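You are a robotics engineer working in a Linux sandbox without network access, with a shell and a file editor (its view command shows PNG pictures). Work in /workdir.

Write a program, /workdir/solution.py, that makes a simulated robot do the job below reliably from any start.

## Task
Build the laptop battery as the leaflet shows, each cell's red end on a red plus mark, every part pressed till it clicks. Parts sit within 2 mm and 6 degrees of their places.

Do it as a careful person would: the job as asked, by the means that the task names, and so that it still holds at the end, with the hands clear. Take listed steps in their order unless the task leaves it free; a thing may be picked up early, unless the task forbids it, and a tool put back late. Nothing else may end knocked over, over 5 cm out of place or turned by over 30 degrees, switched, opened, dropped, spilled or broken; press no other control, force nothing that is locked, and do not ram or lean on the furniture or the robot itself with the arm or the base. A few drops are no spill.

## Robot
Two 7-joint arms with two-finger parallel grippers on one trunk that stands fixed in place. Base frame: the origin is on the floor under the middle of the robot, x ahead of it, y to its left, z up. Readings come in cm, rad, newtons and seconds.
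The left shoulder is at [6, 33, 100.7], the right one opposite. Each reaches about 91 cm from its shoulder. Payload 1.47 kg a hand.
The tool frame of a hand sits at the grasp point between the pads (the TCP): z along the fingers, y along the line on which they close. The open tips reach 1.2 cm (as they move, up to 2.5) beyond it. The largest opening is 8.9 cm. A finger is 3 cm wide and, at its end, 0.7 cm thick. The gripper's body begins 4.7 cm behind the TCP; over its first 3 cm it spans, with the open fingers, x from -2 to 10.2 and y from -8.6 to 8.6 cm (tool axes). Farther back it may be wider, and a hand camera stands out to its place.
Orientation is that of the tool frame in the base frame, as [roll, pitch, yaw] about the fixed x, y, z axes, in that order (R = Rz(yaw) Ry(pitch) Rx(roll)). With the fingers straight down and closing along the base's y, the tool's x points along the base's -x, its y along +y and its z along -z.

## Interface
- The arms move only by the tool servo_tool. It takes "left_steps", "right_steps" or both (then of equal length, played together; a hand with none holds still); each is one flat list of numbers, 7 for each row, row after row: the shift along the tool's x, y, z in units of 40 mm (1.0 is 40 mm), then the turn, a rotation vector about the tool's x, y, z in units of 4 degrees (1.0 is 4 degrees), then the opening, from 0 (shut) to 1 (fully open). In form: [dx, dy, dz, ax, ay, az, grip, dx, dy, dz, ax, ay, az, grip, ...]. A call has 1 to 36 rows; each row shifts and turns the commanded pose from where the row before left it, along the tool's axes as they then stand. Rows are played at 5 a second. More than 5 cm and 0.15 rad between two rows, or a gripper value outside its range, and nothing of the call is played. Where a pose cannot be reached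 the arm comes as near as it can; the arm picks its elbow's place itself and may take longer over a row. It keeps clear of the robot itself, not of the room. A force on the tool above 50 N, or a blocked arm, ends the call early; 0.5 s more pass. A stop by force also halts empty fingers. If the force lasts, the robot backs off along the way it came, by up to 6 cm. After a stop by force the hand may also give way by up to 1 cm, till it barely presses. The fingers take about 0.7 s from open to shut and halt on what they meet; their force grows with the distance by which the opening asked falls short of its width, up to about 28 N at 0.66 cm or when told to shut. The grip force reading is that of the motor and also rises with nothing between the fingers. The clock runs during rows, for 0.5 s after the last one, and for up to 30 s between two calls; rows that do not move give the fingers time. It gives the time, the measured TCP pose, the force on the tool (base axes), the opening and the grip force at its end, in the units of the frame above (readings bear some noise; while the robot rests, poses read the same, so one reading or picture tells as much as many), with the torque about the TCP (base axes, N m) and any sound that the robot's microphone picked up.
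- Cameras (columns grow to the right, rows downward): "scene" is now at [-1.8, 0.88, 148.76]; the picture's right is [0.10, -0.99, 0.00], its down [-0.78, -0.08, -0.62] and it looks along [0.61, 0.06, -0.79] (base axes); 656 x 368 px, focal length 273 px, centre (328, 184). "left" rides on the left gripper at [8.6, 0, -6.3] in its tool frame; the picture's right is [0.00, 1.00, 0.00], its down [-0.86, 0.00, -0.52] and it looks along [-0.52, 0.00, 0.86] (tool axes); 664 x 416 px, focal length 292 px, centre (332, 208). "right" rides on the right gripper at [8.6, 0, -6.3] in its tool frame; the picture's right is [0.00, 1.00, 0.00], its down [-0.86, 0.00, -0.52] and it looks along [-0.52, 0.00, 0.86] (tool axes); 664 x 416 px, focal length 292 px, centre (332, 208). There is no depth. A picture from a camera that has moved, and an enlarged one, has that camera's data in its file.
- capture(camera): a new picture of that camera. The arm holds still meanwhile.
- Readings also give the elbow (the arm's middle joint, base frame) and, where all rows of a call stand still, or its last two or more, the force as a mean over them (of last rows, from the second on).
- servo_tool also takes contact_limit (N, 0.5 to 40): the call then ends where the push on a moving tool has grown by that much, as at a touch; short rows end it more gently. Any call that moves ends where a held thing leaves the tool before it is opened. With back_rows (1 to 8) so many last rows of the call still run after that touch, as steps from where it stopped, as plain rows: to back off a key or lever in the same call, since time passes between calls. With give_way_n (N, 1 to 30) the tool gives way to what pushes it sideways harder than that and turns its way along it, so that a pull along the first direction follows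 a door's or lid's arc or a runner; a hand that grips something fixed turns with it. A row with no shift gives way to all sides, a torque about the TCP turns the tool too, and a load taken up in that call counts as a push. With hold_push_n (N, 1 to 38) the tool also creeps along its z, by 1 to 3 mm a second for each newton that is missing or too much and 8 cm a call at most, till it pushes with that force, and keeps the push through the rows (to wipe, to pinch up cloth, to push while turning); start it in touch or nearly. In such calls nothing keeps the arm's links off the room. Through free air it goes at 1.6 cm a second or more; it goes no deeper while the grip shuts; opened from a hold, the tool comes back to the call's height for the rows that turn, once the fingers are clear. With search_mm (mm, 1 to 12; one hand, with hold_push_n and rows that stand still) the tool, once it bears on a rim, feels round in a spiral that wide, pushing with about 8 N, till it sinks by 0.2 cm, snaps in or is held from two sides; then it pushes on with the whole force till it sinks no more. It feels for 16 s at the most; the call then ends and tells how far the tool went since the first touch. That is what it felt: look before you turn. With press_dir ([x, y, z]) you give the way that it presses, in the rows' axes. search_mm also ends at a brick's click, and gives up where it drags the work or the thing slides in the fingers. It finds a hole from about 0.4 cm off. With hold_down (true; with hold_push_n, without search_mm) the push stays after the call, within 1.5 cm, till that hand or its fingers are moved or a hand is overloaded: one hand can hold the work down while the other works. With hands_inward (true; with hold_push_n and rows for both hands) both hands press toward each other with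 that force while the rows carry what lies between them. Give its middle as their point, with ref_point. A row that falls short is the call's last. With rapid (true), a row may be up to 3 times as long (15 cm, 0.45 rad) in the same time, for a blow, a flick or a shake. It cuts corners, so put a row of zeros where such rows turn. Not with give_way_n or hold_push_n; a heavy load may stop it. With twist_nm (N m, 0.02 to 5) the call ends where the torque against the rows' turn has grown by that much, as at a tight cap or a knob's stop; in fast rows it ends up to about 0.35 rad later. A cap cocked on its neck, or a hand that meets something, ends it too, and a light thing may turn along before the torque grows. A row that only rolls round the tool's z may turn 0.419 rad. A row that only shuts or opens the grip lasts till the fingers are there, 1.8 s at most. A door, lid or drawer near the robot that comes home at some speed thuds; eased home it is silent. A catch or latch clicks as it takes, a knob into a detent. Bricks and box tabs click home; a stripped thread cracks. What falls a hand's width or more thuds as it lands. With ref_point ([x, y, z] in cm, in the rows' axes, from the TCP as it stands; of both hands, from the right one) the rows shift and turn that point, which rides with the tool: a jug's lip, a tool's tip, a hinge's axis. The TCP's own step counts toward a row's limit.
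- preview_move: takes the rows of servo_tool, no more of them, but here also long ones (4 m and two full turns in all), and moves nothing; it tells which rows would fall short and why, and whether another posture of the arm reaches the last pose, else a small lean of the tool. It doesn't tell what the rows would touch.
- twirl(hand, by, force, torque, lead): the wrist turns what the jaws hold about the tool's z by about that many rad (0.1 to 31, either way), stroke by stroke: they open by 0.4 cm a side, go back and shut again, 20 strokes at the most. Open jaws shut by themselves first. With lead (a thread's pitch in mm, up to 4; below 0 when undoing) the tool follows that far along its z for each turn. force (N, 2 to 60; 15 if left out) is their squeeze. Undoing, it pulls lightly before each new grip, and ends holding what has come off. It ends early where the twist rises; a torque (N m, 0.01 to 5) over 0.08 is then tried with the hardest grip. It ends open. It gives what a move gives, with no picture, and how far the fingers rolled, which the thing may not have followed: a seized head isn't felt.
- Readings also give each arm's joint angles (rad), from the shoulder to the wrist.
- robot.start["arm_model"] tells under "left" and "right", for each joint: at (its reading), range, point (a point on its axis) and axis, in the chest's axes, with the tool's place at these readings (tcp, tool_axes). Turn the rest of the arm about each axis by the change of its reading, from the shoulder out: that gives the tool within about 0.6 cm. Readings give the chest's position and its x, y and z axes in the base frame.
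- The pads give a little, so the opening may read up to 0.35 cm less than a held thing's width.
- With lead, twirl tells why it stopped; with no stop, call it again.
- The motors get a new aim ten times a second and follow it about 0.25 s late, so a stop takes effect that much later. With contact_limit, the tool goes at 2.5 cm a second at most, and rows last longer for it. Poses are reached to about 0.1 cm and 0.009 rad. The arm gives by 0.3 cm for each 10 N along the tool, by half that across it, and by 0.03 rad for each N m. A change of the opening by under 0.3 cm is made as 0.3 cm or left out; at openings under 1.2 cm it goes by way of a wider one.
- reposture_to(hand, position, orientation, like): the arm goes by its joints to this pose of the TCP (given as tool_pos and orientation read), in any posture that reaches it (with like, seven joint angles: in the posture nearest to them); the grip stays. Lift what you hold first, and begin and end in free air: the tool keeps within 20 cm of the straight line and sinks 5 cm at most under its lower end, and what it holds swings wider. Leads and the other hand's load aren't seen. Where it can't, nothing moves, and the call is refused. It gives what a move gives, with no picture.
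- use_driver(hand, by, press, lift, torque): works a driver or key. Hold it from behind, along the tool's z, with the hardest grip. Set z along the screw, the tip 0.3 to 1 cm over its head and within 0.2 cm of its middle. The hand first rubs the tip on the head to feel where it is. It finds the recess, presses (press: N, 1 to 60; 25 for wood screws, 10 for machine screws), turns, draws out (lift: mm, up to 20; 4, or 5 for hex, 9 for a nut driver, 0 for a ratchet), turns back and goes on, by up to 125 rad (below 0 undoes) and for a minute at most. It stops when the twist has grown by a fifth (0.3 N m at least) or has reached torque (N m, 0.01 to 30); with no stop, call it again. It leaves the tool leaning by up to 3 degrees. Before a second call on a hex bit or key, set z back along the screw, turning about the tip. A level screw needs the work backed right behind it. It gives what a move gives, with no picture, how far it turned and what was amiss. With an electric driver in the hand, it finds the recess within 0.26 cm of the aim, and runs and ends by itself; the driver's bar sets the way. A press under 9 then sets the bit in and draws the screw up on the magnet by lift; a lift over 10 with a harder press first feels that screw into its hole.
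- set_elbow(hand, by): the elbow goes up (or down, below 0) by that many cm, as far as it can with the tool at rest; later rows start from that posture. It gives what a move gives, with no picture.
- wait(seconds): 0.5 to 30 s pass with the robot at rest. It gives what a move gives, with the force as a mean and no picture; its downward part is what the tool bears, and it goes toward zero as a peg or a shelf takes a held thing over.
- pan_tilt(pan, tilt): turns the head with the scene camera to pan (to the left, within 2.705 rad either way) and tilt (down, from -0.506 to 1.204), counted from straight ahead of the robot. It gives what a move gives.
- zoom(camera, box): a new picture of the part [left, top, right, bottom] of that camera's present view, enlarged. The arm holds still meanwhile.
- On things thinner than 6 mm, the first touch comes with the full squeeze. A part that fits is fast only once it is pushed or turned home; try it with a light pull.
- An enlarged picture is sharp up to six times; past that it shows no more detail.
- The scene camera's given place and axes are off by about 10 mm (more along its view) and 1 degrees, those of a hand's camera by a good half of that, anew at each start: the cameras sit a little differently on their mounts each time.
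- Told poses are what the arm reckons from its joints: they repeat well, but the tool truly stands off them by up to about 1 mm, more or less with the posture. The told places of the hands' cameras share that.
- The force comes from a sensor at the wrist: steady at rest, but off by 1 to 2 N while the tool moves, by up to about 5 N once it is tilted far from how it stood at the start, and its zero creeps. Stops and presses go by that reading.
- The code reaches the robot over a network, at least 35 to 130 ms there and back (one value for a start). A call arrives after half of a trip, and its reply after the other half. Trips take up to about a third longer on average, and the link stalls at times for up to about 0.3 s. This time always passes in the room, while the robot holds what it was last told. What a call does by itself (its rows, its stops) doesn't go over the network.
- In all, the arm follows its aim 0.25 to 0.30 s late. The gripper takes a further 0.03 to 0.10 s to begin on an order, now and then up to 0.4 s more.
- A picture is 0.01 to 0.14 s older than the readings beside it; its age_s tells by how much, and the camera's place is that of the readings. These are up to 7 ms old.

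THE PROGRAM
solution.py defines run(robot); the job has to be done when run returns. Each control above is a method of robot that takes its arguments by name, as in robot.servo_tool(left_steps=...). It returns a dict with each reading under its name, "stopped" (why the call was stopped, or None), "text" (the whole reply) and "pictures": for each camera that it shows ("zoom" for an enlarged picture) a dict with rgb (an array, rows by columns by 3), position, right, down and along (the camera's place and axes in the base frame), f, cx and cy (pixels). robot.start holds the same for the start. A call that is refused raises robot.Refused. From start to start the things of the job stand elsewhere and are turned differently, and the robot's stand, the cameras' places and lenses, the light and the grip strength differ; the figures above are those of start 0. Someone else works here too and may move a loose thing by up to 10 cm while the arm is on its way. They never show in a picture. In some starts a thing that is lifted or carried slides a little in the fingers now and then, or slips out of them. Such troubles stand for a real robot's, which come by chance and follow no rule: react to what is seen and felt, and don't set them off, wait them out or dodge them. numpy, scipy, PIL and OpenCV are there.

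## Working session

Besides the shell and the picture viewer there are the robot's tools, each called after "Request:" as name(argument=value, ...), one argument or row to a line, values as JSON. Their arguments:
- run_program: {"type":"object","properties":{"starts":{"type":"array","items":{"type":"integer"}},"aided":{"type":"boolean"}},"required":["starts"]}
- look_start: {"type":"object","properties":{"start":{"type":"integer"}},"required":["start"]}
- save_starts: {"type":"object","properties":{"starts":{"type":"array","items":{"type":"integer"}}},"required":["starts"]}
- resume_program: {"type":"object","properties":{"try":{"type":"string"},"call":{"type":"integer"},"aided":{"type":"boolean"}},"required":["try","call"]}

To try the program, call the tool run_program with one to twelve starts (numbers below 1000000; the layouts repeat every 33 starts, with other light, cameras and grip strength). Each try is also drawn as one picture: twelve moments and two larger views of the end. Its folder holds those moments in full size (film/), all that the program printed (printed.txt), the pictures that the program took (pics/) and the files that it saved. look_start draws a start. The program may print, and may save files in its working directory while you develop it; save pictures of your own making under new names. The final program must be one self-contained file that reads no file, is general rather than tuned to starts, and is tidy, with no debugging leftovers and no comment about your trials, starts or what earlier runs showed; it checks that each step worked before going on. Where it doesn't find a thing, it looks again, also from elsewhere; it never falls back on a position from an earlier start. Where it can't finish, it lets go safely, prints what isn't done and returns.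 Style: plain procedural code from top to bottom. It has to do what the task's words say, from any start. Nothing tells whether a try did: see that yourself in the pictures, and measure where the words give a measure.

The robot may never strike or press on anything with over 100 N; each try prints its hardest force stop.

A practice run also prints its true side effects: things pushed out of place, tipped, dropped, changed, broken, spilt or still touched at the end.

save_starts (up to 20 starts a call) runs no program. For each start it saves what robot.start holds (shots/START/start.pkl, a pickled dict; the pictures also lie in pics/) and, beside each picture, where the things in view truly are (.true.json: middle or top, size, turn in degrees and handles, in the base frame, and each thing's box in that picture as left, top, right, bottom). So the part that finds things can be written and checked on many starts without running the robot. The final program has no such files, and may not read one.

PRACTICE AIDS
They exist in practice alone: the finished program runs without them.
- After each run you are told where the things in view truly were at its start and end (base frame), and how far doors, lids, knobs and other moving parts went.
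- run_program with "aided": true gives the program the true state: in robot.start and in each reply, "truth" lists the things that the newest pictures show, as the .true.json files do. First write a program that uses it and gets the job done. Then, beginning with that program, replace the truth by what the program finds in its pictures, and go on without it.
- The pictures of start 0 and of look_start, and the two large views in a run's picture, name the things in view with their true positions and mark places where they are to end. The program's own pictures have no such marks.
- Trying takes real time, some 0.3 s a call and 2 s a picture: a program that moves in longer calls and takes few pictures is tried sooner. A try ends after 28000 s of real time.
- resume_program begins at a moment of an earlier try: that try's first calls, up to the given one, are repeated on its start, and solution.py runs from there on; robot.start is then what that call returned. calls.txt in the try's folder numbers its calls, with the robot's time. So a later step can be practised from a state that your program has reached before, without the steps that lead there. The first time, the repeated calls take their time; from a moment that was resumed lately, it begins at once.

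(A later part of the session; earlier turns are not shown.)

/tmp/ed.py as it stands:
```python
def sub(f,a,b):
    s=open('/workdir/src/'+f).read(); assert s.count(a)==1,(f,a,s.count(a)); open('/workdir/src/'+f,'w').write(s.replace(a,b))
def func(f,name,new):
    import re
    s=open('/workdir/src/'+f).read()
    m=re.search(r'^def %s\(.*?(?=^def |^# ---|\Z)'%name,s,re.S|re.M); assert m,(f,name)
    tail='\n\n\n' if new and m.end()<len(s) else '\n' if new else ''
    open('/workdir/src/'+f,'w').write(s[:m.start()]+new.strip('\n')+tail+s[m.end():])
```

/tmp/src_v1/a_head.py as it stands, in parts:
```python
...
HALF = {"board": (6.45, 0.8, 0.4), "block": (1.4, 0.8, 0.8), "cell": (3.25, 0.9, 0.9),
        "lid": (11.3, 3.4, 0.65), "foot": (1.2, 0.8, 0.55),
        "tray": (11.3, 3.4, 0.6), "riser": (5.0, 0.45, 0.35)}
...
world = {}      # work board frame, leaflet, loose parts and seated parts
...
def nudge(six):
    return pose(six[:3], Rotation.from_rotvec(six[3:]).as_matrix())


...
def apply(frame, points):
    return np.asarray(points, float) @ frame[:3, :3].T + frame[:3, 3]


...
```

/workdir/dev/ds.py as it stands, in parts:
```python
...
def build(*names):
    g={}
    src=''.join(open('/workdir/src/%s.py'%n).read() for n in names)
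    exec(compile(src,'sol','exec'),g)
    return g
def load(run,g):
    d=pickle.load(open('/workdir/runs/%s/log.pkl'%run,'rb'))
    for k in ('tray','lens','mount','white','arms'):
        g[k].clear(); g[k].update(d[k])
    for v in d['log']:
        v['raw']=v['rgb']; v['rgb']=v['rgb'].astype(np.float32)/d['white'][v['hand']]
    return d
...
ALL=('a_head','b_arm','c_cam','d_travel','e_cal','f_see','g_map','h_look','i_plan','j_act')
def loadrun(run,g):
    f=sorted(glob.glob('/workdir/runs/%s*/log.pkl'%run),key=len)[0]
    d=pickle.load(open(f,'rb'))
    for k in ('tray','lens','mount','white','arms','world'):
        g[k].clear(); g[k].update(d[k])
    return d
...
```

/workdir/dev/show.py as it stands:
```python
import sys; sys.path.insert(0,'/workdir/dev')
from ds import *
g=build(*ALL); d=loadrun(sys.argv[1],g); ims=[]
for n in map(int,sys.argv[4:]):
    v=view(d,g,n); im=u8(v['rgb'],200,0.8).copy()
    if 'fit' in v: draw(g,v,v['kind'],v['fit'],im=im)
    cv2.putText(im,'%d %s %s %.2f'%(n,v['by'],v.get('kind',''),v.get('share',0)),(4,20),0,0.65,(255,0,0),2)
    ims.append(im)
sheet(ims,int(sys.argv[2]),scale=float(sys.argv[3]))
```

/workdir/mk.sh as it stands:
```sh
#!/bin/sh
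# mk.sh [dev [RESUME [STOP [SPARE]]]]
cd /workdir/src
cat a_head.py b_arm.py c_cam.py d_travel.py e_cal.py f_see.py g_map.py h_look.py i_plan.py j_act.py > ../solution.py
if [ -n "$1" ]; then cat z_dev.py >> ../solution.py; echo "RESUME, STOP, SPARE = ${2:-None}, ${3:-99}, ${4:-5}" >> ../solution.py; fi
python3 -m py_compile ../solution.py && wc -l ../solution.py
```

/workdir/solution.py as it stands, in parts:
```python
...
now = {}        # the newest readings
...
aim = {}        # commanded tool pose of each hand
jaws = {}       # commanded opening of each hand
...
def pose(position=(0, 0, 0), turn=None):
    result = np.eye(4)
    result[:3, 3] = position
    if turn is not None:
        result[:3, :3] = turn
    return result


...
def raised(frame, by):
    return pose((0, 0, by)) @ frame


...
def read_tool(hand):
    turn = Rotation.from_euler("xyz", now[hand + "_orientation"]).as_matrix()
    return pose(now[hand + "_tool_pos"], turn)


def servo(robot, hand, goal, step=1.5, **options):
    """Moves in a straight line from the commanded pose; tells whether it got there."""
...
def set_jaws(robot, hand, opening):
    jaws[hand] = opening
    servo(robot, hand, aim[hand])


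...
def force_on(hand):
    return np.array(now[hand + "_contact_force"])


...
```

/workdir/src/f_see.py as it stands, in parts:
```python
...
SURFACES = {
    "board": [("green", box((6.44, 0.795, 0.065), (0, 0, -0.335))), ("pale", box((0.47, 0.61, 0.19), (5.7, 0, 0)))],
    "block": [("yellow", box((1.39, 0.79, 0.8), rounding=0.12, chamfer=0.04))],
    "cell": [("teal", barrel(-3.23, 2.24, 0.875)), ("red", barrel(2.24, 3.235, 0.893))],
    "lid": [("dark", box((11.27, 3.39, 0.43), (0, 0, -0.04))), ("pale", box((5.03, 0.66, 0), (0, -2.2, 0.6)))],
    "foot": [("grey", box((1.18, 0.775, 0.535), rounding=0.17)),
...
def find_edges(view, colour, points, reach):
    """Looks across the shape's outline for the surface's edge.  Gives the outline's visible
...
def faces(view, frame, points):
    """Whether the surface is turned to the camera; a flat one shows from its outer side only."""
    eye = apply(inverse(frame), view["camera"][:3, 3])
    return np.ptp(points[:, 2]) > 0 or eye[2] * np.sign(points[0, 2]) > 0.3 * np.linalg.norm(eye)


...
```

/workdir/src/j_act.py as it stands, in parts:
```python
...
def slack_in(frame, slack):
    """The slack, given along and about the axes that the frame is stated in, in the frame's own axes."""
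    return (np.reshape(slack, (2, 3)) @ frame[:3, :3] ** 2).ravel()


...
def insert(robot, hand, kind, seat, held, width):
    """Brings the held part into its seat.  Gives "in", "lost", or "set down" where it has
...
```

```bash
cd /workdir; cat > /tmp/t2.py <<'EOF'
import sys,time; sys.path.insert(0,'/workdir/dev')
from ds import *
g=build(*ALL)
for run in sorted(glob.glob('/workdir/runs/021_*'))+sorted(glob.glob('/workdir/runs/017_*')):
    d=pickle.load(open(run+'/log.pkl','rb'))
    out=[];last=None;c0=None
    for v in d['views']:
        T=[t for t in v['truth'] or [] if 'shell' in t['name']]
        if T:
            c=np.r_[T[0]['centre'],T[0]['yaw']]
            if c0 is None: c0=c
            if last is None or np.abs(c-last).max()>0.025: out.append('%d:%s'%(v['clock'],np.round(c-c0,2)[[0,1,3]].tolist())); last=c
    print(run[-11:],np.round(c0,2),' '.join(out))
    T=[t for v in d['views'][-2:] for t in v['truth'] if 'lid' in t['name']]
    print('     lid z',T[-1]['centre'][2], T[-1]['tilt'])
print(T[-1])
EOF
python3 /tmp/t2.py
```

```text
021_start13 [ 66.5   7.   75.6 -90. ] 86:[0.0, 0.0, 0.0] 249:[0.0, 0.1, 0.0] 544:[0.0, 0.0, 0.0] 680:[0.0, 0.1, 0.0] 759:[0.1, 0.0, 0.0]
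     lid z 77.1 0
021_start14 [ 51.5   7.   75.6 -90. ] 87:[0.0, 0.0, 0.0] 158:[0.0, 0.1, 0.0] 299:[0.0, 0.0, 0.0] 425:[0.0, 0.1, 0.0] 613:[0.0, 0.0, 0.0] 679:[0.1, 0.0, 0.0]
     lid z 77.1 0
021_start15 [ 51.5  -8.   75.6 -90. ] 90:[0.0, 0.0, 0.0] 162:[0.1, 0.1, 0.0] 278:[0.1, 0.0, 0.0] 345:[0.0, 0.0, 0.0] 403:[0.0, 0.1, 0.0] 522:[0.0, 0.0, 0.0] 785:[0.1, 0.0, 0.0] 877:[0.1, 0.1, 0.0]
     lid z 77.2 0
021_start16 [ 66.5   2.   75.6 -90. ] 90:[0.0, 0.0, 0.0] 163:[0.1, 0.0, 0.0] 240:[0.0, 0.0, 0.0] 304:[0.1, 0.0, 0.0] 367:[0.1, 0.1, 0.0] 431:[0.0, 0.0, 0.0] 538:[0.0, 0.1, 0.0] 644:[0.0, 0.0, 0.0] 860:[0.1, 0.0, 0.0]
     lid z 77.1 0
021_start17 [ 56.5   7.   75.6 -90. ] 86:[0.0, 0.0, 0.0] 686:[0.1, 0.0, 0.0] 821:[0.1, 0.1, 0.0]
     lid z 77.1 0
021_start18 [ 51.5   2.   75.6 -90. ] 90:[0.0, 0.0, 0.0] 705:[0.0, 0.1, 0.0] 771:[0.0, 0.0, 0.0] 916:[0.1, 0.0, 0.0] 989:[0.1, 0.1, 0.0] 1059:[0.0, 0.0, 0.0]
     lid z 77.1 0
021_start19 [ 61.5   7.   75.6 -90. ] 95:[0.0, 0.0, 0.0] 383:[0.0, 0.1, 0.0] 450:[0.0, 0.0, 0.0] 749:[0.1, 0.0, 0.0] 896:[0.1, 0.1, 0.0]
     lid z 77.1 0
/021_start9 [ 51.5  12.   75.6 -90. ] 86:[0.0, 0.0, 0.0] 232:[0.0, 0.1, 0.0] 389:[0.0, 0.0, 0.0] 448:[0.1, 0.0, 0.0] 511:[0.0, 0.1, 0.0] 700:[0.0, 0.0, 0.0] 757:[0.0, 0.1, 0.0] 831:[0.1, 0.0, 0.0]
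     lid z 77.1 0
/017_start1 [ 61.5   2.   75.6 -90. ] 90:[0.0, 0.0, 0.0] 231:[0.0, 0.1, 0.0] 298:[0.0, 0.0, 0.0] 439:[0.1, 0.0, 0.0] 513:[0.1, 0.1, 0.0] 578:[0.1, 0.0, 0.0] 628:[0.1, 0.1, 0.0] 697:[0.0, 0.1, 0.0] 782:[0.0, 0.0, 0.0] 944:[0.1, 0.1, 0.0] 1056:[0.0, 0.1, 0.0] 1122:[0.1, 0.1, 0.0] 1652:[0.2, 0.1, 0.0] 1760:[0.1, 0.1, 0.0] 1826:[0.2, 0.1, 0.0]
     lid z 77.1 0
017_start10 [ 61.5   7.   75.6 -90. ] 82:[0.0, 0.0, 0.0] 584:[0.1, 0.0, 0.0] 648:[0.0, 0.0, 0.0]
     lid z 77.1 0
017_start11 [ 56.5  -8.   75.6 -90. ] 96:[0.0, 0.0, 0.0]
     lid z 77.1 0
017_start12 [ 51.5   2.   75.6 -90. ] 98:[0.0, 0.0, 0.0] 318:[0.0, 0.1, 0.0] 384:[0.0, 0.0, 0.0] 585:[0.0, 0.1, 0.0] 661:[0.0, 0.0, 0.0] 722:[0.0, 0.1, 0.0] 796:[0.0, 0.0, 0.0] 862:[0.0, 0.1, 0.0] 928:[0.0, 0.0, 0.0]
     lid z 77.1 0
/017_start2 [ 61.5  -3.   75.6 -90. ] 87:[0.0, 0.0, 0.0] 412:[0.1, 0.0, 0.0] 549:[0.0, 0.0, 0.0] 693:[0.0, 0.1, 0.0] 761:[0.0, 0.0, 0.0]
     lid z 77.1 0
/017_start3 [ 61.5  -3.   75.6 -90. ] 91:[0.0, 0.0, 0.0] 230:[0.0, 0.1, 0.0] 431:[0.0, 0.0, 0.0] 578:[0.0, 0.1, 0.0] 646:[0.0, 0.0, 0.0]
     lid z 77.1 0
/017_start4 [ 51.5   2.   75.6 -90. ] 89:[0.0, 0.0, 0.0]
     lid z 77.1 0
/017_start9 [ 51.5  12.   75.6 -90. ] 88:[0.0, 0.0, 0.0] 150:[-0.1, 0.0, 0.0] 227:[0.0, 0.1, 0.0] 473:[0.0, 0.0, 0.0] 594:[0.0, 0.1, 0.0] 855:[0.0, 0.0, 0.0]
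     lid z 77.1 0
{'name': 'battery lid', 'centre': [51.5, 12.0, 77.1], 'size': [22.6, 6.8, 2.2], 'yaw': -90.0, 'tilt': 0, 'foot_top_z': [76.0, 78.2]}
```

```bash
cd /workdir; sed -n 496,518p runs/021_start15/calls.txt; grep -h "step 8 lid" -A9 runs/016_*/printed.txt runs/017_*/printed.txt | grep -E "press|feel" | cut -c1-120
```

```text
496 693.1 s servo_tool
497 695.3 s servo_tool
498 696.6 s reposture_to
499 697.4 s servo_tool
500 697.5 s zoom
501 699.2 s servo_tool
502 700.0 s servo_tool
503 703.1 s servo_tool
504 704.1 s servo_tool
505 705.6 s servo_tool
506 706.8 s servo_tool
507 707.6 s servo_tool
508 711.9 s servo_tool
509 713.2 s servo_tool
510 715.0 s servo_tool
511 716.9 s reposture_to
512 717.6 s servo_tool
513 717.7 s zoom
514 723.1 s reposture_to
515 723.9 s servo_tool
516 723.9 s zoom
517 727.7 s reposture_to
518 728.5 s servo_tool
[ 999]   feel True over seat 0.78 [0.7, 0.8, 0.2]
[1017]   press clicked [[-3.0, -1.0, 20.0], [-4.0, -1.0, 22.0], [-2.0, 0.0, 22.0]]
[ 698]   feel True over seat 0.69 [-0.2, -0.2, 0.5]
[ 726]   press clicked [[-4.0, -3.0, 23.0], [-3.0, -2.0, 23.0], [-3.0, -2.0, 24.0]]
[ 750]   feel True over seat 0.19 [-1.5, 0.3, 0.9]
[ 765]   press clicked [[-3.0, -1.0, 22.0], [-3.0, -1.0, 24.0], [-2.0, -0.0, 23.0]]
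[ 662]   feel True over seat 0.18 [0.5, 0.9, 0.2]
[ 674]   press clicked [[-3.0, -1.0, 19.0], [-4.0, -2.0, 21.0], [-4.0, -2.0, 22.0]]
[ 675]   feel True over seat [0.03, 0.05, 0.22] [-0.7, 1.1, 0.5]
[ 688]   press clicked [[-3.0, 2.0, 20.0], [-4.0, 2.0, 22.0], [-4.0, 3.0, 22.0]]
[ 629]   feel True over seat [0.09, 0.01, 0.21] [-0.3, 0.4, 0.2]
[ 640]   press clicked [[-5.0, 2.0, 21.0], [-3.0, 2.0, 21.0], [-5.0, 2.0, 22.0]]
[ 678]   feel True over seat [0.07, 0.05, 0.19] [0.3, -0.4, 0.9]
[ 689]   press clicked [[-2.0, -2.0, 19.0], [-3.0, -2.0, 21.0], [-5.0, -2.0, 23.0]]
[ 763]   feel True over seat [0.04, -0.0, 0.65] [-0.7, 0.1, 1.1]
[ 787]   press clicked [[0.0, 1.0, 19.0], [-0.0, 2.0, 20.0], [-1.0, 2.0, 22.0]]
[ 741]   feel True over seat [0.03, 0.06, 0.17] [-0.9, 0.4, 0.8]
[ 753]   press clicked [[-3.0, -1.0, 20.0], [-4.0, -1.0, 22.0], [-4.0, -1.0, 22.0]]
[ 718]   feel True over seat [0.04, 0.02, 0.2] [0.2, 0.4, 0.2]
[ 731]   press clicked [[-3.0, -1.0, 21.0], [-4.0, -1.0, 22.0], [-3.0, -1.0, 22.0]]
[ 709]   feel True over seat [0.05, -0.02, 0.22] [0.5, -0.2, 0.4]
[ 721]   press clicked [[-4.0, 3.0, 20.0], [-2.0, 2.0, 21.0], [-5.0, 3.0, 24.0]]
[ 643]   feel True over seat [0.05, 0.0, 0.2] [0.5, 0.1, 1.0]
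[ 652]   press clicked [[-4.0, 2.0, 19.0], [-4.0, 1.0, 21.0], [-6.0, 2.0, 24.0]]
```

```bash
cd /workdir; python3 dev/show.py 021_start15 2 1 60 61 67 68
```

```text
(no output)
```

View /workdir/pics/m.png

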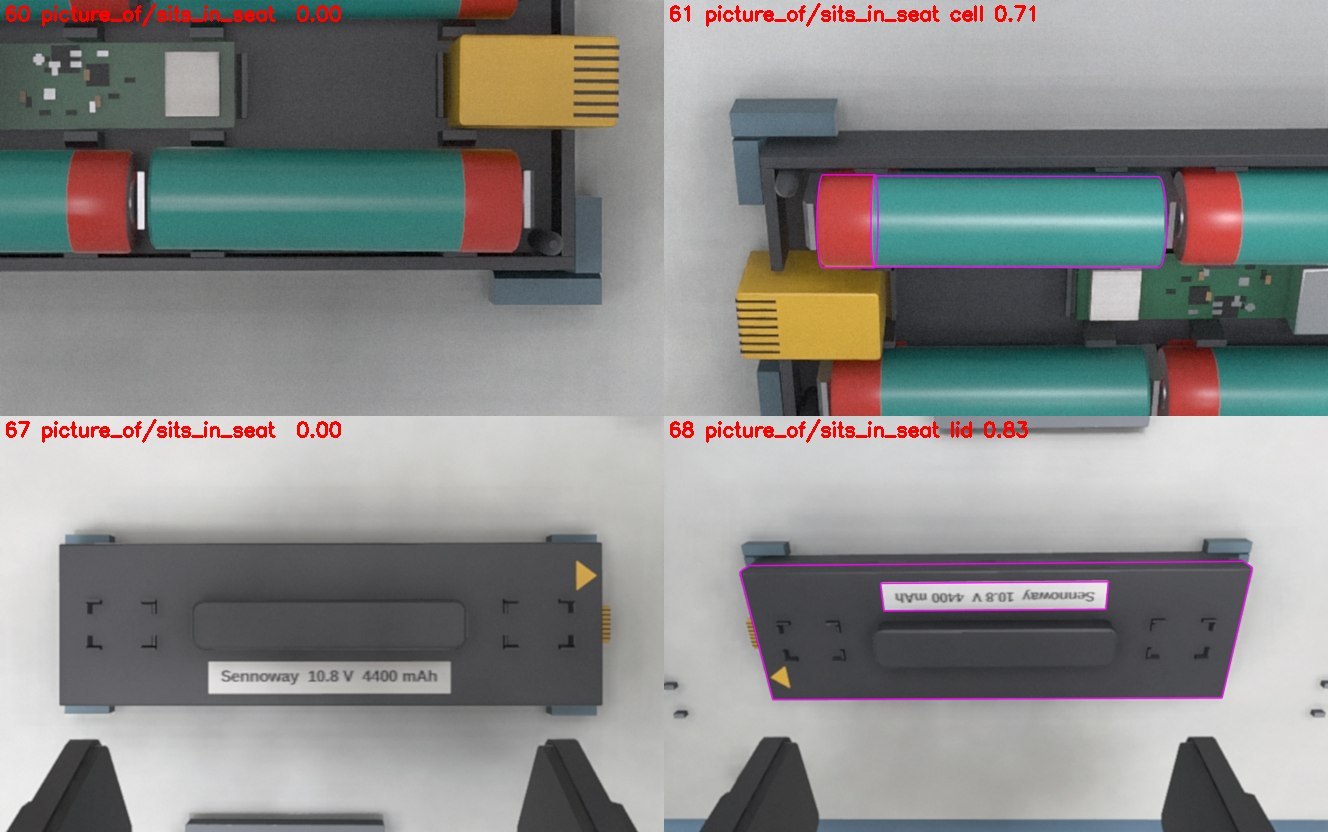

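```bash
cd /workdir; ./mk.sh; cat >> solution.py <<'EOF'


def run(robot):
    import pickle
    d = pickle.load(open('/workdir/runs/021_start15/snap8.pkl', 'rb'))
    for k in d: globals()[k].update(d[k])
    now.update(robot.start)
    print(robot.start['text'][:900])
    h = 'right'
    aim[h] = read_tool(h); jaws[h] = 0.0
    print('start', aim[h][:3, 3], [ (t['name'], t['centre']) for t in now.get('truth') or []])
    rest = force_on(h)
    for i in range(24):
        push = force_on(h) - rest
        servo(robot, h, pose((*np.clip(0.012 * push[:2], -0.06, 0.06), -0.12)) @ aim[h])
        print(i, now['clock'], np.round(read_tool(h)[:3, 3], 2), np.round(force_on(h) - rest, 1), now.get('heard'), now['stopped'])
        if force_on(h)[2] - rest[2] > 36: break
    servo(robot, h, raised(aim[h], 8))
    print(now.get('heard'))
    r = robot.capture(camera=h)
    print([(t['name'], t['centre']) for t in r.get('truth') or []])
EOF
```

```text
1399 ../solution.py
```

Request:
resume_program(
  try="021_start15",
  call=508,
  aided=true,
)

```text
start 15: the program ran to its end; ended at 730 s after 22 calls; force stops 0; side effects: none; picture: runs/022_start15/film.png
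truly, at the start (base frame, cm): control board middle [42.0, -6.0, 75.9], turned -90.0 degrees; yellow contact block middle [65.3, -32.0, 75.6], turned 26.0 degrees; battery cell middle [35.9, 8.5, 75.7], turned -99.0 degrees; battery cell middle [35.5, -9.8, 75.7], turned -66.0 degrees; battery cell middle [46.6, 21.2, 75.7], turned 109.0 degrees; battery cell middle [37.4, -23.4, 75.7], turned 139.0 degrees; battery cell middle [58.4, 14.0, 75.7], turned 85.0 degrees; battery cell middle [43.3, -37.2, 75.7], turned -116.0 degrees; battery lid middle [61.7, -8.0, 75.9], turned -90.0 degrees; grey battery foot middle [56.7, 23.4, 75.3], turned 51.0 degrees; grey battery foot middle [62.3, -22.4, 75.3], turned -95.0 degrees; battery shell middle [51.5, -8.0, 75.6], turned -90.0 degrees; battery work board middle [49.5, -8.0, 74.7], turned -90.0 degrees; battery leaflet middle [77.7, -1.8, 87.3], turned -90.0 degrees; purple cloth middle [72.5, 46.1, 75.4], its own corners [[60.7, 51.1, 75.2], [63.0, 40.2, 74.1], [77.6, 36.2, 74.1], [81.4, 57.1, 74.1]], 34% lying open
truly, at the end (base frame, cm): control board middle [51.6, -6.6, 75.5], turned -90.0 degrees; battery cell middle [49.5, -1.1, 76.1], turned -90.0 degrees; battery cell middle [49.5, -8.0, 76.1], turned -90.0 degrees; battery cell middle [49.5, -14.9, 76.1], turned -91.0 degrees; battery lid middle [51.6, -7.9, 77.2], turned -90.0 degrees; grey battery foot middle [56.7, 23.4, 75.3], turned 51.0 degrees; grey battery foot middle [62.3, -22.4, 75.3], turned -95.0 degrees; battery shell middle [51.6, -8.0, 75.6], turned -90.0 degrees; battery work board middle [49.5, -8.0, 74.7], turned -90.0 degrees; battery leaflet middle [77.7, -1.8, 87.3], turned -90.0 degrees; purple cloth middle [72.5, 46.1, 75.4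], its own corners [[60.7, 51.1, 75.2], [63.0, 40.2, 74.1], [77.6, 36.2, 74.1], [81.4, 57.1, 74.1]], 34% lying open
0], [0.0, 0.0, 1.0]]
head pan, tilt: [-0.07, 0.972]
heard: snap
stopped in row 19 (right hand): the force on the tool changed by as much as was asked; t
start [51.6  -8.   80.76] [('control board', [51.5, -6.6, 75.5]), ('yellow contact block', [51.6, -18.5, 75.9]), ('battery cell', [49.4, -1.1, 76.1]), ('battery cell', [53.6, -14.9, 76.0]), ('battery cell', [49.4, -8.0, 76.1]), ('battery cell', [53.6, -1.1, 76.0]), ('battery cell', [49.4, -14.9, 76.1]), ('battery cell', [53.6, -8.0, 76.1]), ('battery lid', [51.5, -8.0, 77.2]), ('grey battery foot', [56.7, 23.4, 75.3]), ('grey battery foot', [62.3, -22.4, 75.3]), ('battery shell', [51.5, -8.0, 75.6]), ('battery work board', [49.5, -8.0, 74.7]), ('battery leaflet', [77.7, -1.8, 87.3]), ('purple cloth', [72.5, 46.1, 75.4])]
0 712.6 [51.6  -8.   80.75] [-0.3 -0.2  2.1] snap None
1 713.4 [51.61 -8.   80.75] [-1.  -0.7  4.1] snap None
2 714.2 [51.61 -8.   80.75] [-1.5  0.3  5.4] snap None
3 715.0 [51.61 -8.   80.75] [-1.3 -0.5  8. ] snap None
4 715.8 [51.61 -7.99 80.74] [-2.5 -0.9 10.2] snap None
5 716.6 [51.62 -7.99 80.74] [-3.2 -1.4 12.1] snap None
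6 717.4 [51.62 -7.98 80.74] [-2.2 -1.5 12.9] snap None
7 718.2 [51.62 -7.98 80.74] [-3.2 -2.  15.1] snap None
8 719.0 [51.63 -7.98 80.74] [-4.3 -1.5 18.2] snap None
9 719.8 [51.63 -7.97 80.74] [-3.5 -1.8 19.4] snap None
10 720.6 [51.63 -7.97 80.73] [-4.3 -2.2 21.4] snap None
11 721.4 [51.62 -7.97 80.73] [-3.4 -2.4 22.4] snap None
12 722.1 [51.62 -7.97 80.73] [-3.7 -1.4 23.6] snap None
13 722.9 [51.62 -7.97 80.73] [-3.5 -2.1 26.5] snap None
14 723.7 [51.62 -7.97 80.73] [-3.8 -1.2 28. ] snap None
15 724.5 [51.62 -7.97 80.73] [-4.8 -1.6 29.9] snap None
16 725.3 [51.61 -7.97 80.73] [-4.1 -1.9 31.2] snap None
17 726.1 [51.61 -7.96 80.72] [-4.8 -2.3 33. ] snap None
18 726.9 [51.61 -7.96 80.72] [-4.1 -2.5 34. ] snap None
19 727.7 [51.6  -7.96 80.72] [-3.5 -1.9 36.4] snap None
snap
[('control board', [51.6, -6.6, 75.5]), ('yellow contact block', [51.6, -18.5, 75.9]), ('battery cell', [49.5, -1.1, 76.1]), ('battery cell', [53.7, -14.9, 76.0]), ('battery cell', [49.5, -8.0, 76.1]), ('battery cell', [53.7, -1.1, 76.0]), ('battery cell', [49.5, -14.9, 76.1]), ('battery cell', [53.7, -8.0, 76.1]), ('battery lid', [51.6, -7.9, 77.2]), ('grey battery foot', [56.7, 23.4, 75.3]), ('grey battery foot', [62.3, -22.4, 75.3]), ('battery shell', [51.6, -8.0, 75.6]), ('battery work board', [49.5, -8.0, 74.7]), ('battery leaflet', [77.7, -1.8, 87.3]), ('purple cloth', [72.5, 46.1, 75.4])]
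```

```bash
cd /workdir; ./mk.sh; cat >> solution.py <<'EOF'


def run(robot):
    import pickle
    d = pickle.load(open('/workdir/runs/021_start15/snap8.pkl', 'rb'))
    for k in d: globals()[k].update(d[k])
    now.update(robot.start)
    h = 'right'
    aim[h] = read_tool(h); jaws[h] = 0.0
    rest = force_on(h); z0 = aim[h].copy()
    def show():
        r = robot.capture(camera=h)
        print([(t['name'][8:], t['centre']) for t in r.get('truth') or [] if t['name'][8:] in ('lid', 'shell')])
    def pull():
        servo(robot, h, raised(z0, 2)); set_jaws(robot, h, 3.2); servo(robot, h, raised(z0, -0.7), step=.3); set_jaws(robot, h, 0)
        for i in range(4):
            now.pop('heard', None)
            servo(robot, h, raised(aim[h], 0.2)); print('pull', np.round(read_tool(h)[2, 3], 2), force_on(h), now.get('heard'), now[h + '_opening'])
        show()
        servo(robot, h, raised(aim[h], -0.8), step=.2); set_jaws(robot, h, 3.2); servo(robot, h, raised(z0, 2)); set_jaws(robot, h, 0); servo(robot, h, z0, step=.2)
        show()
    pull()
    for i in range(24):
        push = force_on(h) - rest
        now.pop('heard', None)
        servo(robot, h, pose((*np.clip(0.012 * push[:2], -0.06, 0.06), -0.12)) @ aim[h])
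        print(i, np.round(read_tool(h)[2, 3], 2), np.round(force_on(h) - rest, 1)[2], now.get('heard'), end=' | ')
        if force_on(h)[2] - rest[2] > 36: break
    servo(robot, h, raised(aim[h], 4))
    show()
EOF
```

```text
1399 ../solution.py
```

Request:
resume_program(
  try="021_start15",
  call=508,
  aided=true,
)

```text
start 15: the program ran to its end; ended at 746 s after 37 calls; force stops 0; side effects: none; picture: runs/023_start15/film.png
truly, at the start (base frame, cm): control board middle [42.0, -6.0, 75.9], turned -90.0 degrees; yellow contact block middle [65.3, -32.0, 75.6], turned 26.0 degrees; battery cell middle [35.9, 8.5, 75.7], turned -99.0 degrees; battery cell middle [35.5, -9.8, 75.7], turned -66.0 degrees; battery cell middle [46.6, 21.2, 75.7], turned 109.0 degrees; battery cell middle [37.4, -23.4, 75.7], turned 139.0 degrees; battery cell middle [58.4, 14.0, 75.7], turned 85.0 degrees; battery cell middle [43.3, -37.2, 75.7], turned -116.0 degrees; battery lid middle [61.7, -8.0, 75.9], turned -90.0 degrees; grey battery foot middle [56.7, 23.4, 75.3], turned 51.0 degrees; grey battery foot middle [62.3, -22.4, 75.3], turned -95.0 degrees; battery shell middle [51.5, -8.0, 75.6], turned -90.0 degrees; battery work board middle [49.5, -8.0, 74.7], turned -90.0 degrees; battery leaflet middle [77.7, -1.8, 87.3], turned -90.0 degrees; purple cloth middle [72.5, 46.1, 75.4], its own corners [[60.7, 51.1, 75.2], [63.0, 40.2, 74.1], [77.6, 36.2, 74.1], [81.4, 57.1, 74.1]], 34% lying open
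truly, at the end (base frame, cm): battery lid middle [51.6, -8.0, 77.2], turned -90.0 degrees; grey battery foot middle [56.7, 23.4, 75.3], turned 51.0 degrees; battery shell middle [51.6, -8.0, 75.6], turned -90.0 degrees; battery work board middle [49.5, -8.0, 74.7], turned -90.0 degrees; battery leaflet middle [77.7, -1.8, 87.3], turned -90.0 degrees; purple cloth middle [72.5, 46.1, 75.4], its own corners [[60.7, 51.1, 75.2], [63.0, 40.2, 74.1], [77.6, 36.2, 74.1], [81.4, 57.1, 74.1]], 34% lying open
pull 80.04 [ 0.7  0.3 -3.1] None 2.01
pull 80.36 [ 0.6  0.  -3.4] None 2.01
pull 80.51 [ 0.4 -0.1 -3.6] None 2.01
pull 80.69 [ 0.6 -0.2 -3.8] None 2.01
[('lid', [51.5, -8.0, 77.9]), ('shell', [51.5, -8.0, 76.3])]
[('lid', [51.5, -8.0, 77.2]), ('shell', [51.5, -8.0, 75.6])]
0 80.77 1.9 None | 1 80.77 3.8 None | 2 80.77 5.9 None | 3 80.77 8.1 None | 4 80.77 10.2 None | 5 80.76 12.0 None | 6 80.76 14.0 None | 7 80.76 15.1 None | 8 80.76 18.2 None | 9 80.76 19.5 None | 10 80.75 21.1 None | 11 80.75 21.8 None | 12 80.75 23.4 None | 13 80.75 26.6 None | 14 80.75 28.4 None | 15 80.75 29.1 None | 16 80.75 30.7 None | 17 80.74 32.7 None | 18 80.74 33.2 None | 19 80.74 36.1 None | [('lid', [51.6, -8.0, 77.2]), ('shell', [51.6, -8.0, 75.6])]
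```

```bash
cd /tmp; cat > e1.py <<'EOF'
from ed import *
func('f_see.py','fit_part','''
def fit_part(kind, guess, views, slack, reach=0.6, swell=0.001):
    """Fits the part's outline to the views.  The slack says how far the pose may leave the
    guess along and about its own axes (cm, degrees), the swell how far blur may shift all
    edges outward.  Gives the pose and the share of the outline that lies on an edge."""
    stiffness = (0.1 / np.r_[slack[:3], np.radians(slack[3:]), swell]) ** 2
    change, share = np.zeros(7), 0.0
    for width in np.r_[reach, np.geomspace(reach, 0.12, 5)]:
        frame = guess @ nudge(change[:6])
        found = [find_edges(view, colour, apply(frame, points), width)
                 for view in views for colour, points in SURFACES[kind] if faces(view, frame, points)]
        points, planes, clear = (np.concatenate(column) for column in zip(*found))
        if clear.sum() < 8:
            share = 0.0
            continue
        misses = np.sum(points * planes[:, :3], axis=1) + planes[:, 3] + change[6]
        turning = np.cross(points - frame[:3, 3], planes[:, :3])
        slopes = np.c_[planes[:, :3] @ guess[:3, :3], turning @ guess[:3, :3], np.ones(len(points))]
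        step = np.zeros(7)
        for spread in width * np.array([0.6, 0.4, 0.25, 0.25]):
            weights = clear / (1 + ((misses + slopes @ step) / spread) ** 2) ** 2
            step = -np.linalg.solve(slopes.T * weights @ slopes + np.diag(stiffness),
                                    slopes.T * weights @ misses + stiffness * change)
        change += step
        share = np.mean(clear * np.exp(-((misses + slopes @ step) / 0.08) ** 2))
    return guess @ nudge(change[:6]), share
''')
EOF
python3 e1.py; cat > /tmp/t3.py <<'EOF'
import sys,time; sys.path.insert(0,'/workdir/dev')
from ds import *
g=build(*ALL); globals().update({k:v for k,v in g.items() if k!='view'}); np.set_printoptions(precision=2,suppress=True,linewidth=200,floatmode='fixed')
R=[]
for run in sorted(glob.glob('/workdir/runs/021_*'))+sorted(glob.glob('/workdir/runs/017_*')):
    d=loadrun(run.split('/')[-1],g)
    for n,v0 in enumerate(d['views']):
        if 'held' not in v0: continue
        v=view(d,g,n); kind=v['kind']; held=v['held']; width=v['width']
        T=[t for t in v['truth'] or [] if t['name'].split()[-1]==kind and 'work' not in t['name']]
        c=apply(v['tool']@held,(0,0,.45*(kind=='lid'))); t=min(T,key=lambda t:np.linalg.norm(t['centre']-c))
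        B=world['bench'][:3,:3]
        err=lambda f:(apply(f,(0,0,.45*(kind=='lid')))-t['centre'])@B
        row=[err(v['tool']@held)]; sh=[]
        firm = slack_in(held, (0.08, 0.15, 0.12, 0.7, 1.5, 0.7))
        loose = slack_in(held, (0.4, 0.15, 0.25, 5.0 if kind == "lid" else 0.7, 3.0, 1.5))
        for sl in (firm,loose):
          for sw in (0.001,0.05):
            f,s=fit_part(kind,v['tool']@held,[v],sl,0.6,sw); row.append(err(f)); sh.append(s)
        R.append((run[-10:],n,kind,v['hand'],np.array(row),np.array(sh)))
pickle.dump(R,open('/tmp/R.pkl','wb'))
for kind in HALF:
    A=np.array([r[4] for r in R if r[2]==kind])
    if len(A): print(kind,len(A),'\n mean',A.mean(0).ravel(),'\n rms ',np.sqrt((A**2).mean(0)).ravel(),'\n max ',np.abs(A).max(0).ravel(), np.mean([r[5] for r in R if r[2]==kind],0))
for r in R:
    if r[2]=='block': print(r[0],r[1],r[3][0],r[4][:,0],r[4][:,2],r[5])
EOF
python3 /tmp/t3.py
```

```text
board 16 
 mean [ 0.02 -0.01 -0.20 -0.01 -0.02 -0.12 -0.02 -0.02 -0.15  0.01 -0.02 -0.07 -0.03 -0.02 -0.15] 
 rms  [0.15 0.07 0.25 0.12 0.07 0.16 0.13 0.07 0.19 0.10 0.07 0.12 0.11 0.07 0.19] 
 max  [0.25 0.13 0.49 0.24 0.11 0.41 0.26 0.11 0.45 0.17 0.11 0.32 0.24 0.11 0.40] [0.86 0.88 0.88 0.88]
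block 23 
 mean [ 0.09  0.04 -0.05  0.08  0.02 -0.03  0.08  0.02 -0.03  0.09  0.02  0.00  0.07  0.02 -0.02] 
 rms  [0.14 0.09 0.11 0.13 0.07 0.09 0.13 0.07 0.09 0.13 0.07 0.05 0.12 0.07 0.07] 
 max  [0.31 0.22 0.25 0.30 0.15 0.19 0.31 0.15 0.18 0.27 0.15 0.12 0.29 0.15 0.16] [0.91 0.98 0.97 0.99]
cell 96 
 mean [ 0.05  0.00 -0.12  0.03  0.00 -0.05  0.02  0.00 -0.06  0.06  0.00  0.00  0.01 -0.00 -0.06] 
 rms  [0.12 0.06 0.17 0.10 0.06 0.11 0.09 0.06 0.12 0.10 0.06 0.09 0.08 0.06 0.12] 
 max  [0.32 0.14 0.52 0.24 0.15 0.39 0.25 0.15 0.38 0.21 0.15 0.29 0.22 0.15 0.37] [0.66 0.69 0.69 0.70]
lid 16 
 mean [ 0.03  0.01 -0.04  0.03  0.01 -0.02  0.02  0.01 -0.02  0.03  0.02  0.01  0.04  0.03  0.02] 
 rms  [0.14 0.09 0.11 0.12 0.05 0.10 0.12 0.06 0.09 0.10 0.06 0.09 0.11 0.07 0.09] 
 max  [0.31 0.26 0.19 0.31 0.11 0.22 0.31 0.11 0.15 0.17 0.13 0.21 0.18 0.16 0.17] [0.92 0.93 0.98 0.99]
foot 39 
 mean [ 0.05 -0.01 -0.15  0.04 -0.01 -0.09  0.04 -0.01 -0.08  0.02 -0.01 -0.10  0.02 -0.01 -0.11] 
 rms  [0.13 0.05 0.19 0.11 0.05 0.13 0.11 0.05 0.13 0.09 0.05 0.13 0.10 0.05 0.14] 
 max  [0.32 0.12 0.53 0.27 0.12 0.36 0.28 0.12 0.36 0.21 0.12 0.38 0.22 0.12 0.39] [0.91 0.91 0.92 0.92]
21_start13 16 r [0.08 0.10 0.10 0.19 0.14] [-0.03 -0.04 -0.06  0.03 -0.01] [0.89 0.98 0.98 0.99]
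21_start13 17 r [0.28 0.26 0.26 0.22 0.22] [0.09 0.13 0.13 0.11 0.10] [0.99 0.99 0.99 0.99]
21_start14 16 r [0.05 0.07 0.07 0.07 0.08] [ 0.03 -0.01 -0.01 -0.01 -0.00] [0.99 0.99 1.00 1.00]
21_start15 16 r [0.12 0.09 0.10 0.05 0.06] [0.04 0.02 0.02 0.06 0.05] [0.91 0.94 0.94 0.96]
21_start15 17 r [0.20 0.16 0.15 0.05 0.07] [ 0.01 -0.05 -0.07  0.02  0.00] [0.80 0.93 0.95 0.96]
21_start16 16 r [0.05 0.03 0.02 0.05 0.01] [-0.10 -0.04 -0.03  0.00 -0.04] [0.94 0.99 0.99 1.00]
21_start17 16 r [ 0.04  0.01  0.01  0.02 -0.01] [-0.09 -0.02 -0.02 -0.00 -0.03] [0.94 0.97 0.97 0.98]
21_start18 16 r [-0.04 -0.03 -0.03  0.05  0.01] [-0.12 -0.12 -0.12 -0.05 -0.08] [0.88 0.98 0.96 0.98]
21_start18 17 r [0.17 0.14 0.15 0.11 0.11] [0.06 0.10 0.10 0.08 0.07] [0.98 0.99 0.99 0.99]
21_start19 16 r [-0.11 -0.13 -0.14 -0.11 -0.14] [-0.08 -0.03 -0.02  0.01 -0.02] [0.93 0.97 0.97 0.99]
021_start9 16 r [0.10 0.07 0.06 0.11 0.05] [-0.25 -0.19 -0.15 -0.10 -0.15] [0.77 0.96 0.95 0.98]
021_start9 17 r [0.21 0.19 0.20 0.17 0.18] [0.01 0.02 0.03 0.01 0.01] [0.98 0.98 0.99 0.99]
021_start9 18 r [0.31 0.30 0.31 0.27 0.29] [0.06 0.05 0.05 0.01 0.04] [0.97 0.98 0.99 0.99]
021_start9 19 r [0.29 0.27 0.28 0.23 0.25] [0.07 0.08 0.09 0.04 0.06] [0.97 0.99 0.99 0.99]
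021_start9 25 l [ 0.03 -0.02 -0.02  0.01 -0.04] [-0.20 -0.13 -0.10 -0.05 -0.08] [0.67 0.88 0.89 0.98]
017_start1 16 r [0.11 0.08 0.08 0.08 0.06] [-0.04  0.02  0.02  0.03  0.00] [0.98 0.99 0.98 0.99]
17_start10 16 r [-0.04 -0.04 -0.05  0.02 -0.03] [-0.22 -0.19 -0.18 -0.12 -0.16] [0.90 0.99 0.98 0.99]
17_start11 16 r [0.15 0.16 0.15 0.22 0.18] [-0.05 -0.05 -0.05  0.01 -0.03] [0.96 1.00 0.99 1.00]
17_start12 16 r [0.09 0.07 0.07 0.12 0.07] [-0.07 -0.02 -0.00  0.06  0.01] [0.86 0.99 0.98 0.99]
017_start2 16 r [-0.01 -0.01 -0.02  0.00 -0.02] [-0.08 -0.04 -0.04 -0.01 -0.04] [0.97 0.99 0.98 0.99]
017_start3 16 r [0.08 0.06 0.05 0.06 0.03] [-0.07  0.01  0.01  0.03 -0.00] [0.97 0.99 0.99 0.99]
017_start4 16 r [0.00 0.02 0.01 0.10 0.06] [-0.18 -0.17 -0.18 -0.09 -0.13] [0.85 0.97 0.96 0.98]
017_start9 16 r [ 0.00  0.01 -0.00  0.05  0.01] [-0.06 -0.03 -0.04  0.02 -0.02] [0.93 0.99 0.98 0.99]
```

```bash
cd /workdir; python3 - <<'EOF'
import pickle, numpy as np
np.set_printoptions(precision=2,suppress=True,linewidth=200,floatmode='fixed')
for r in pickle.load(open('/tmp/R.pkl','rb')):
    if r[5][3]-r[5][1]>0.04 or np.abs(r[4][0]-r[4][4]).max()>0.2: print(r[0],r[1],r[2],r[3][0],'prior',r[4][0],'firm',r[4][2],'loose',r[4][4],r[5])
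EOF
grep -h " held v" runs/016*/printed.txt runs/017*/printed.txt runs/021*/printed.txt | python3 -c "
import sys,re
for l in sys.stdin:
    m=re.findall(r'\[([-\d., ]+)\]',l); a=eval(m[1]); b=eval(m[2])
    if max(map(abs,a))>0.27 or max(map(abs,b))>1.5: print(l[:150].strip())
"
```

```text
21_start13 66 lid l prior [-0.19  0.12  0.07] firm [-0.18  0.03 -0.03] loose [-0.13  0.07  0.05] [0.85 0.87 0.99 0.99]
21_start14 65 lid l prior [ 0.21  0.10 -0.11] firm [0.12 0.08 0.01] loose [0.16 0.11 0.06] [0.93 0.93 0.98 0.98]
21_start16 82 lid l prior [-0.07  0.26 -0.15] firm [-0.07  0.10 -0.12] loose [-0.15  0.16 -0.17] [0.67 0.72 0.98 0.99]
21_start19 65 lid l prior [ 0.15 -0.03 -0.17] firm [ 0.09 -0.06 -0.15] loose [ 0.13 -0.03 -0.08] [0.92 0.92 0.96 0.97]
021_start9 25 block l prior [ 0.03 -0.01 -0.20] firm [-0.02 -0.04 -0.10] loose [-0.04 -0.04 -0.08] [0.67 0.88 0.89 0.98]
017_start1 113 foot r prior [ 0.12 -0.05 -0.01] firm [ 0.09 -0.05  0.07] loose [-0.00 -0.05  0.00] [0.85 0.84 0.89 0.89]
017_start1 131 foot r prior [ 0.17 -0.02 -0.06] firm [ 0.12 -0.02  0.06] loose [-0.00 -0.02 -0.03] [0.81 0.80 0.87 0.87]
017_start1 149 foot r prior [ 0.14 -0.03 -0.05] firm [ 0.12 -0.03  0.00] loose [ 0.04 -0.04 -0.05] [0.82 0.80 0.88 0.87]
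017_start1 167 foot r prior [ 0.15 -0.00 -0.02] firm [ 0.12 -0.00  0.06] loose [ 0.03 -0.01 -0.01] [0.83 0.82 0.88 0.88]
17_start10 65 lid l prior [ 0.31 -0.02 -0.08] firm [ 0.31 -0.07 -0.10] loose [ 0.14 -0.04  0.01] [0.86 0.87 0.99 0.99]
17_start12 90 foot r prior [ 0.18  0.01 -0.03] firm [ 0.16  0.01 -0.05] loose [ 0.12  0.01 -0.02] [0.91 0.91 0.91 0.96]
017_start3 30 cell r prior [ 0.15 -0.07 -0.07] firm [ 0.07 -0.03  0.08] loose [-0.00 -0.04  0.06] [0.64 0.64 0.68 0.68]
017_start9 65 lid l prior [ 0.01 -0.08  0.04] firm [0.05 0.04 0.06] loose [0.10 0.01 0.10] [0.89 0.89 0.97 0.98]
[ 242]  held v21 [-0.16, -0.1, -0.04] [-0.0, 11.9, -0.0] sh 0.84/0.95 ERR [-0.03, 0.04, -0.18] yaw -0 tilt 1/12 off [-0.07, 0.03, -0.03]
[ 624]  held v65 [-0.05, -0.03, 0.03] [-1.8, -0.2, -0.1] sh 0.86/0.99 ERR [-0.05, -0.12, -0.05] yaw -0 tilt 1/2 off [0.02, -0.14, 0.0]
[ 424]  held v37 [0.1, -0.06, 0.28] [-0.0, -0.4, 0.0] sh 0.59/0.67 ERR [0.01, -0.0, 0.12] yaw -0 tilt 9/0 off [-0.07, 0.04, 0.07]
[ 637]  held v65 [0.13, 0.04, -0.01] [3.1, -0.3, 0.0] sh 0.89/0.97 ERR [-0.01, -0.05, 0.06] yaw -0 tilt 5/3 off [-0.05, -0.08, -0.04]
[ 718]  held v66 [-0.06, -0.17, -0.01] [-4.8, 0.1, -0.1] sh 0.85/0.99 ERR [0.07, 0.14, 0.04] yaw 0 tilt 5/5 off [-0.07, 0.11, 0.02]
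[ 276]  held v23 [0.04, 0.04, 0.28] [-0.0, -0.7, 0.2] sh 0.66/0.75 ERR [0.04, 0.06, -0.27] yaw 0 tilt 9/1 off [0.07, -0.02, 0.02]
[ 816]  held v82 [-0.17, -0.03, -0.01] [-6.8, 0.1, -0.3] sh 0.67/0.98 ERR [0.13, 0.17, -0.21] yaw -0 tilt 7/7 off [0.15, 0.07, 0.05]
[ 134]  held v8 [-0.29, -0.05, -0.07] [0.0, 0.6, -0.1] sh 0.68/0.69 ERR [-0.11, 0.1, 0.0] yaw -0 tilt 0/1 off [-0.01, 0.18, -0.04]
[ 127]  held v8 [0.06, -0.12, 0.32] [-0.0, -0.1, -0.0] sh 0.76/0.87 ERR [-0.06, 0.02, -0.1] yaw -0 tilt 3/0 off [-0.1, -0.05, -0.02]
```

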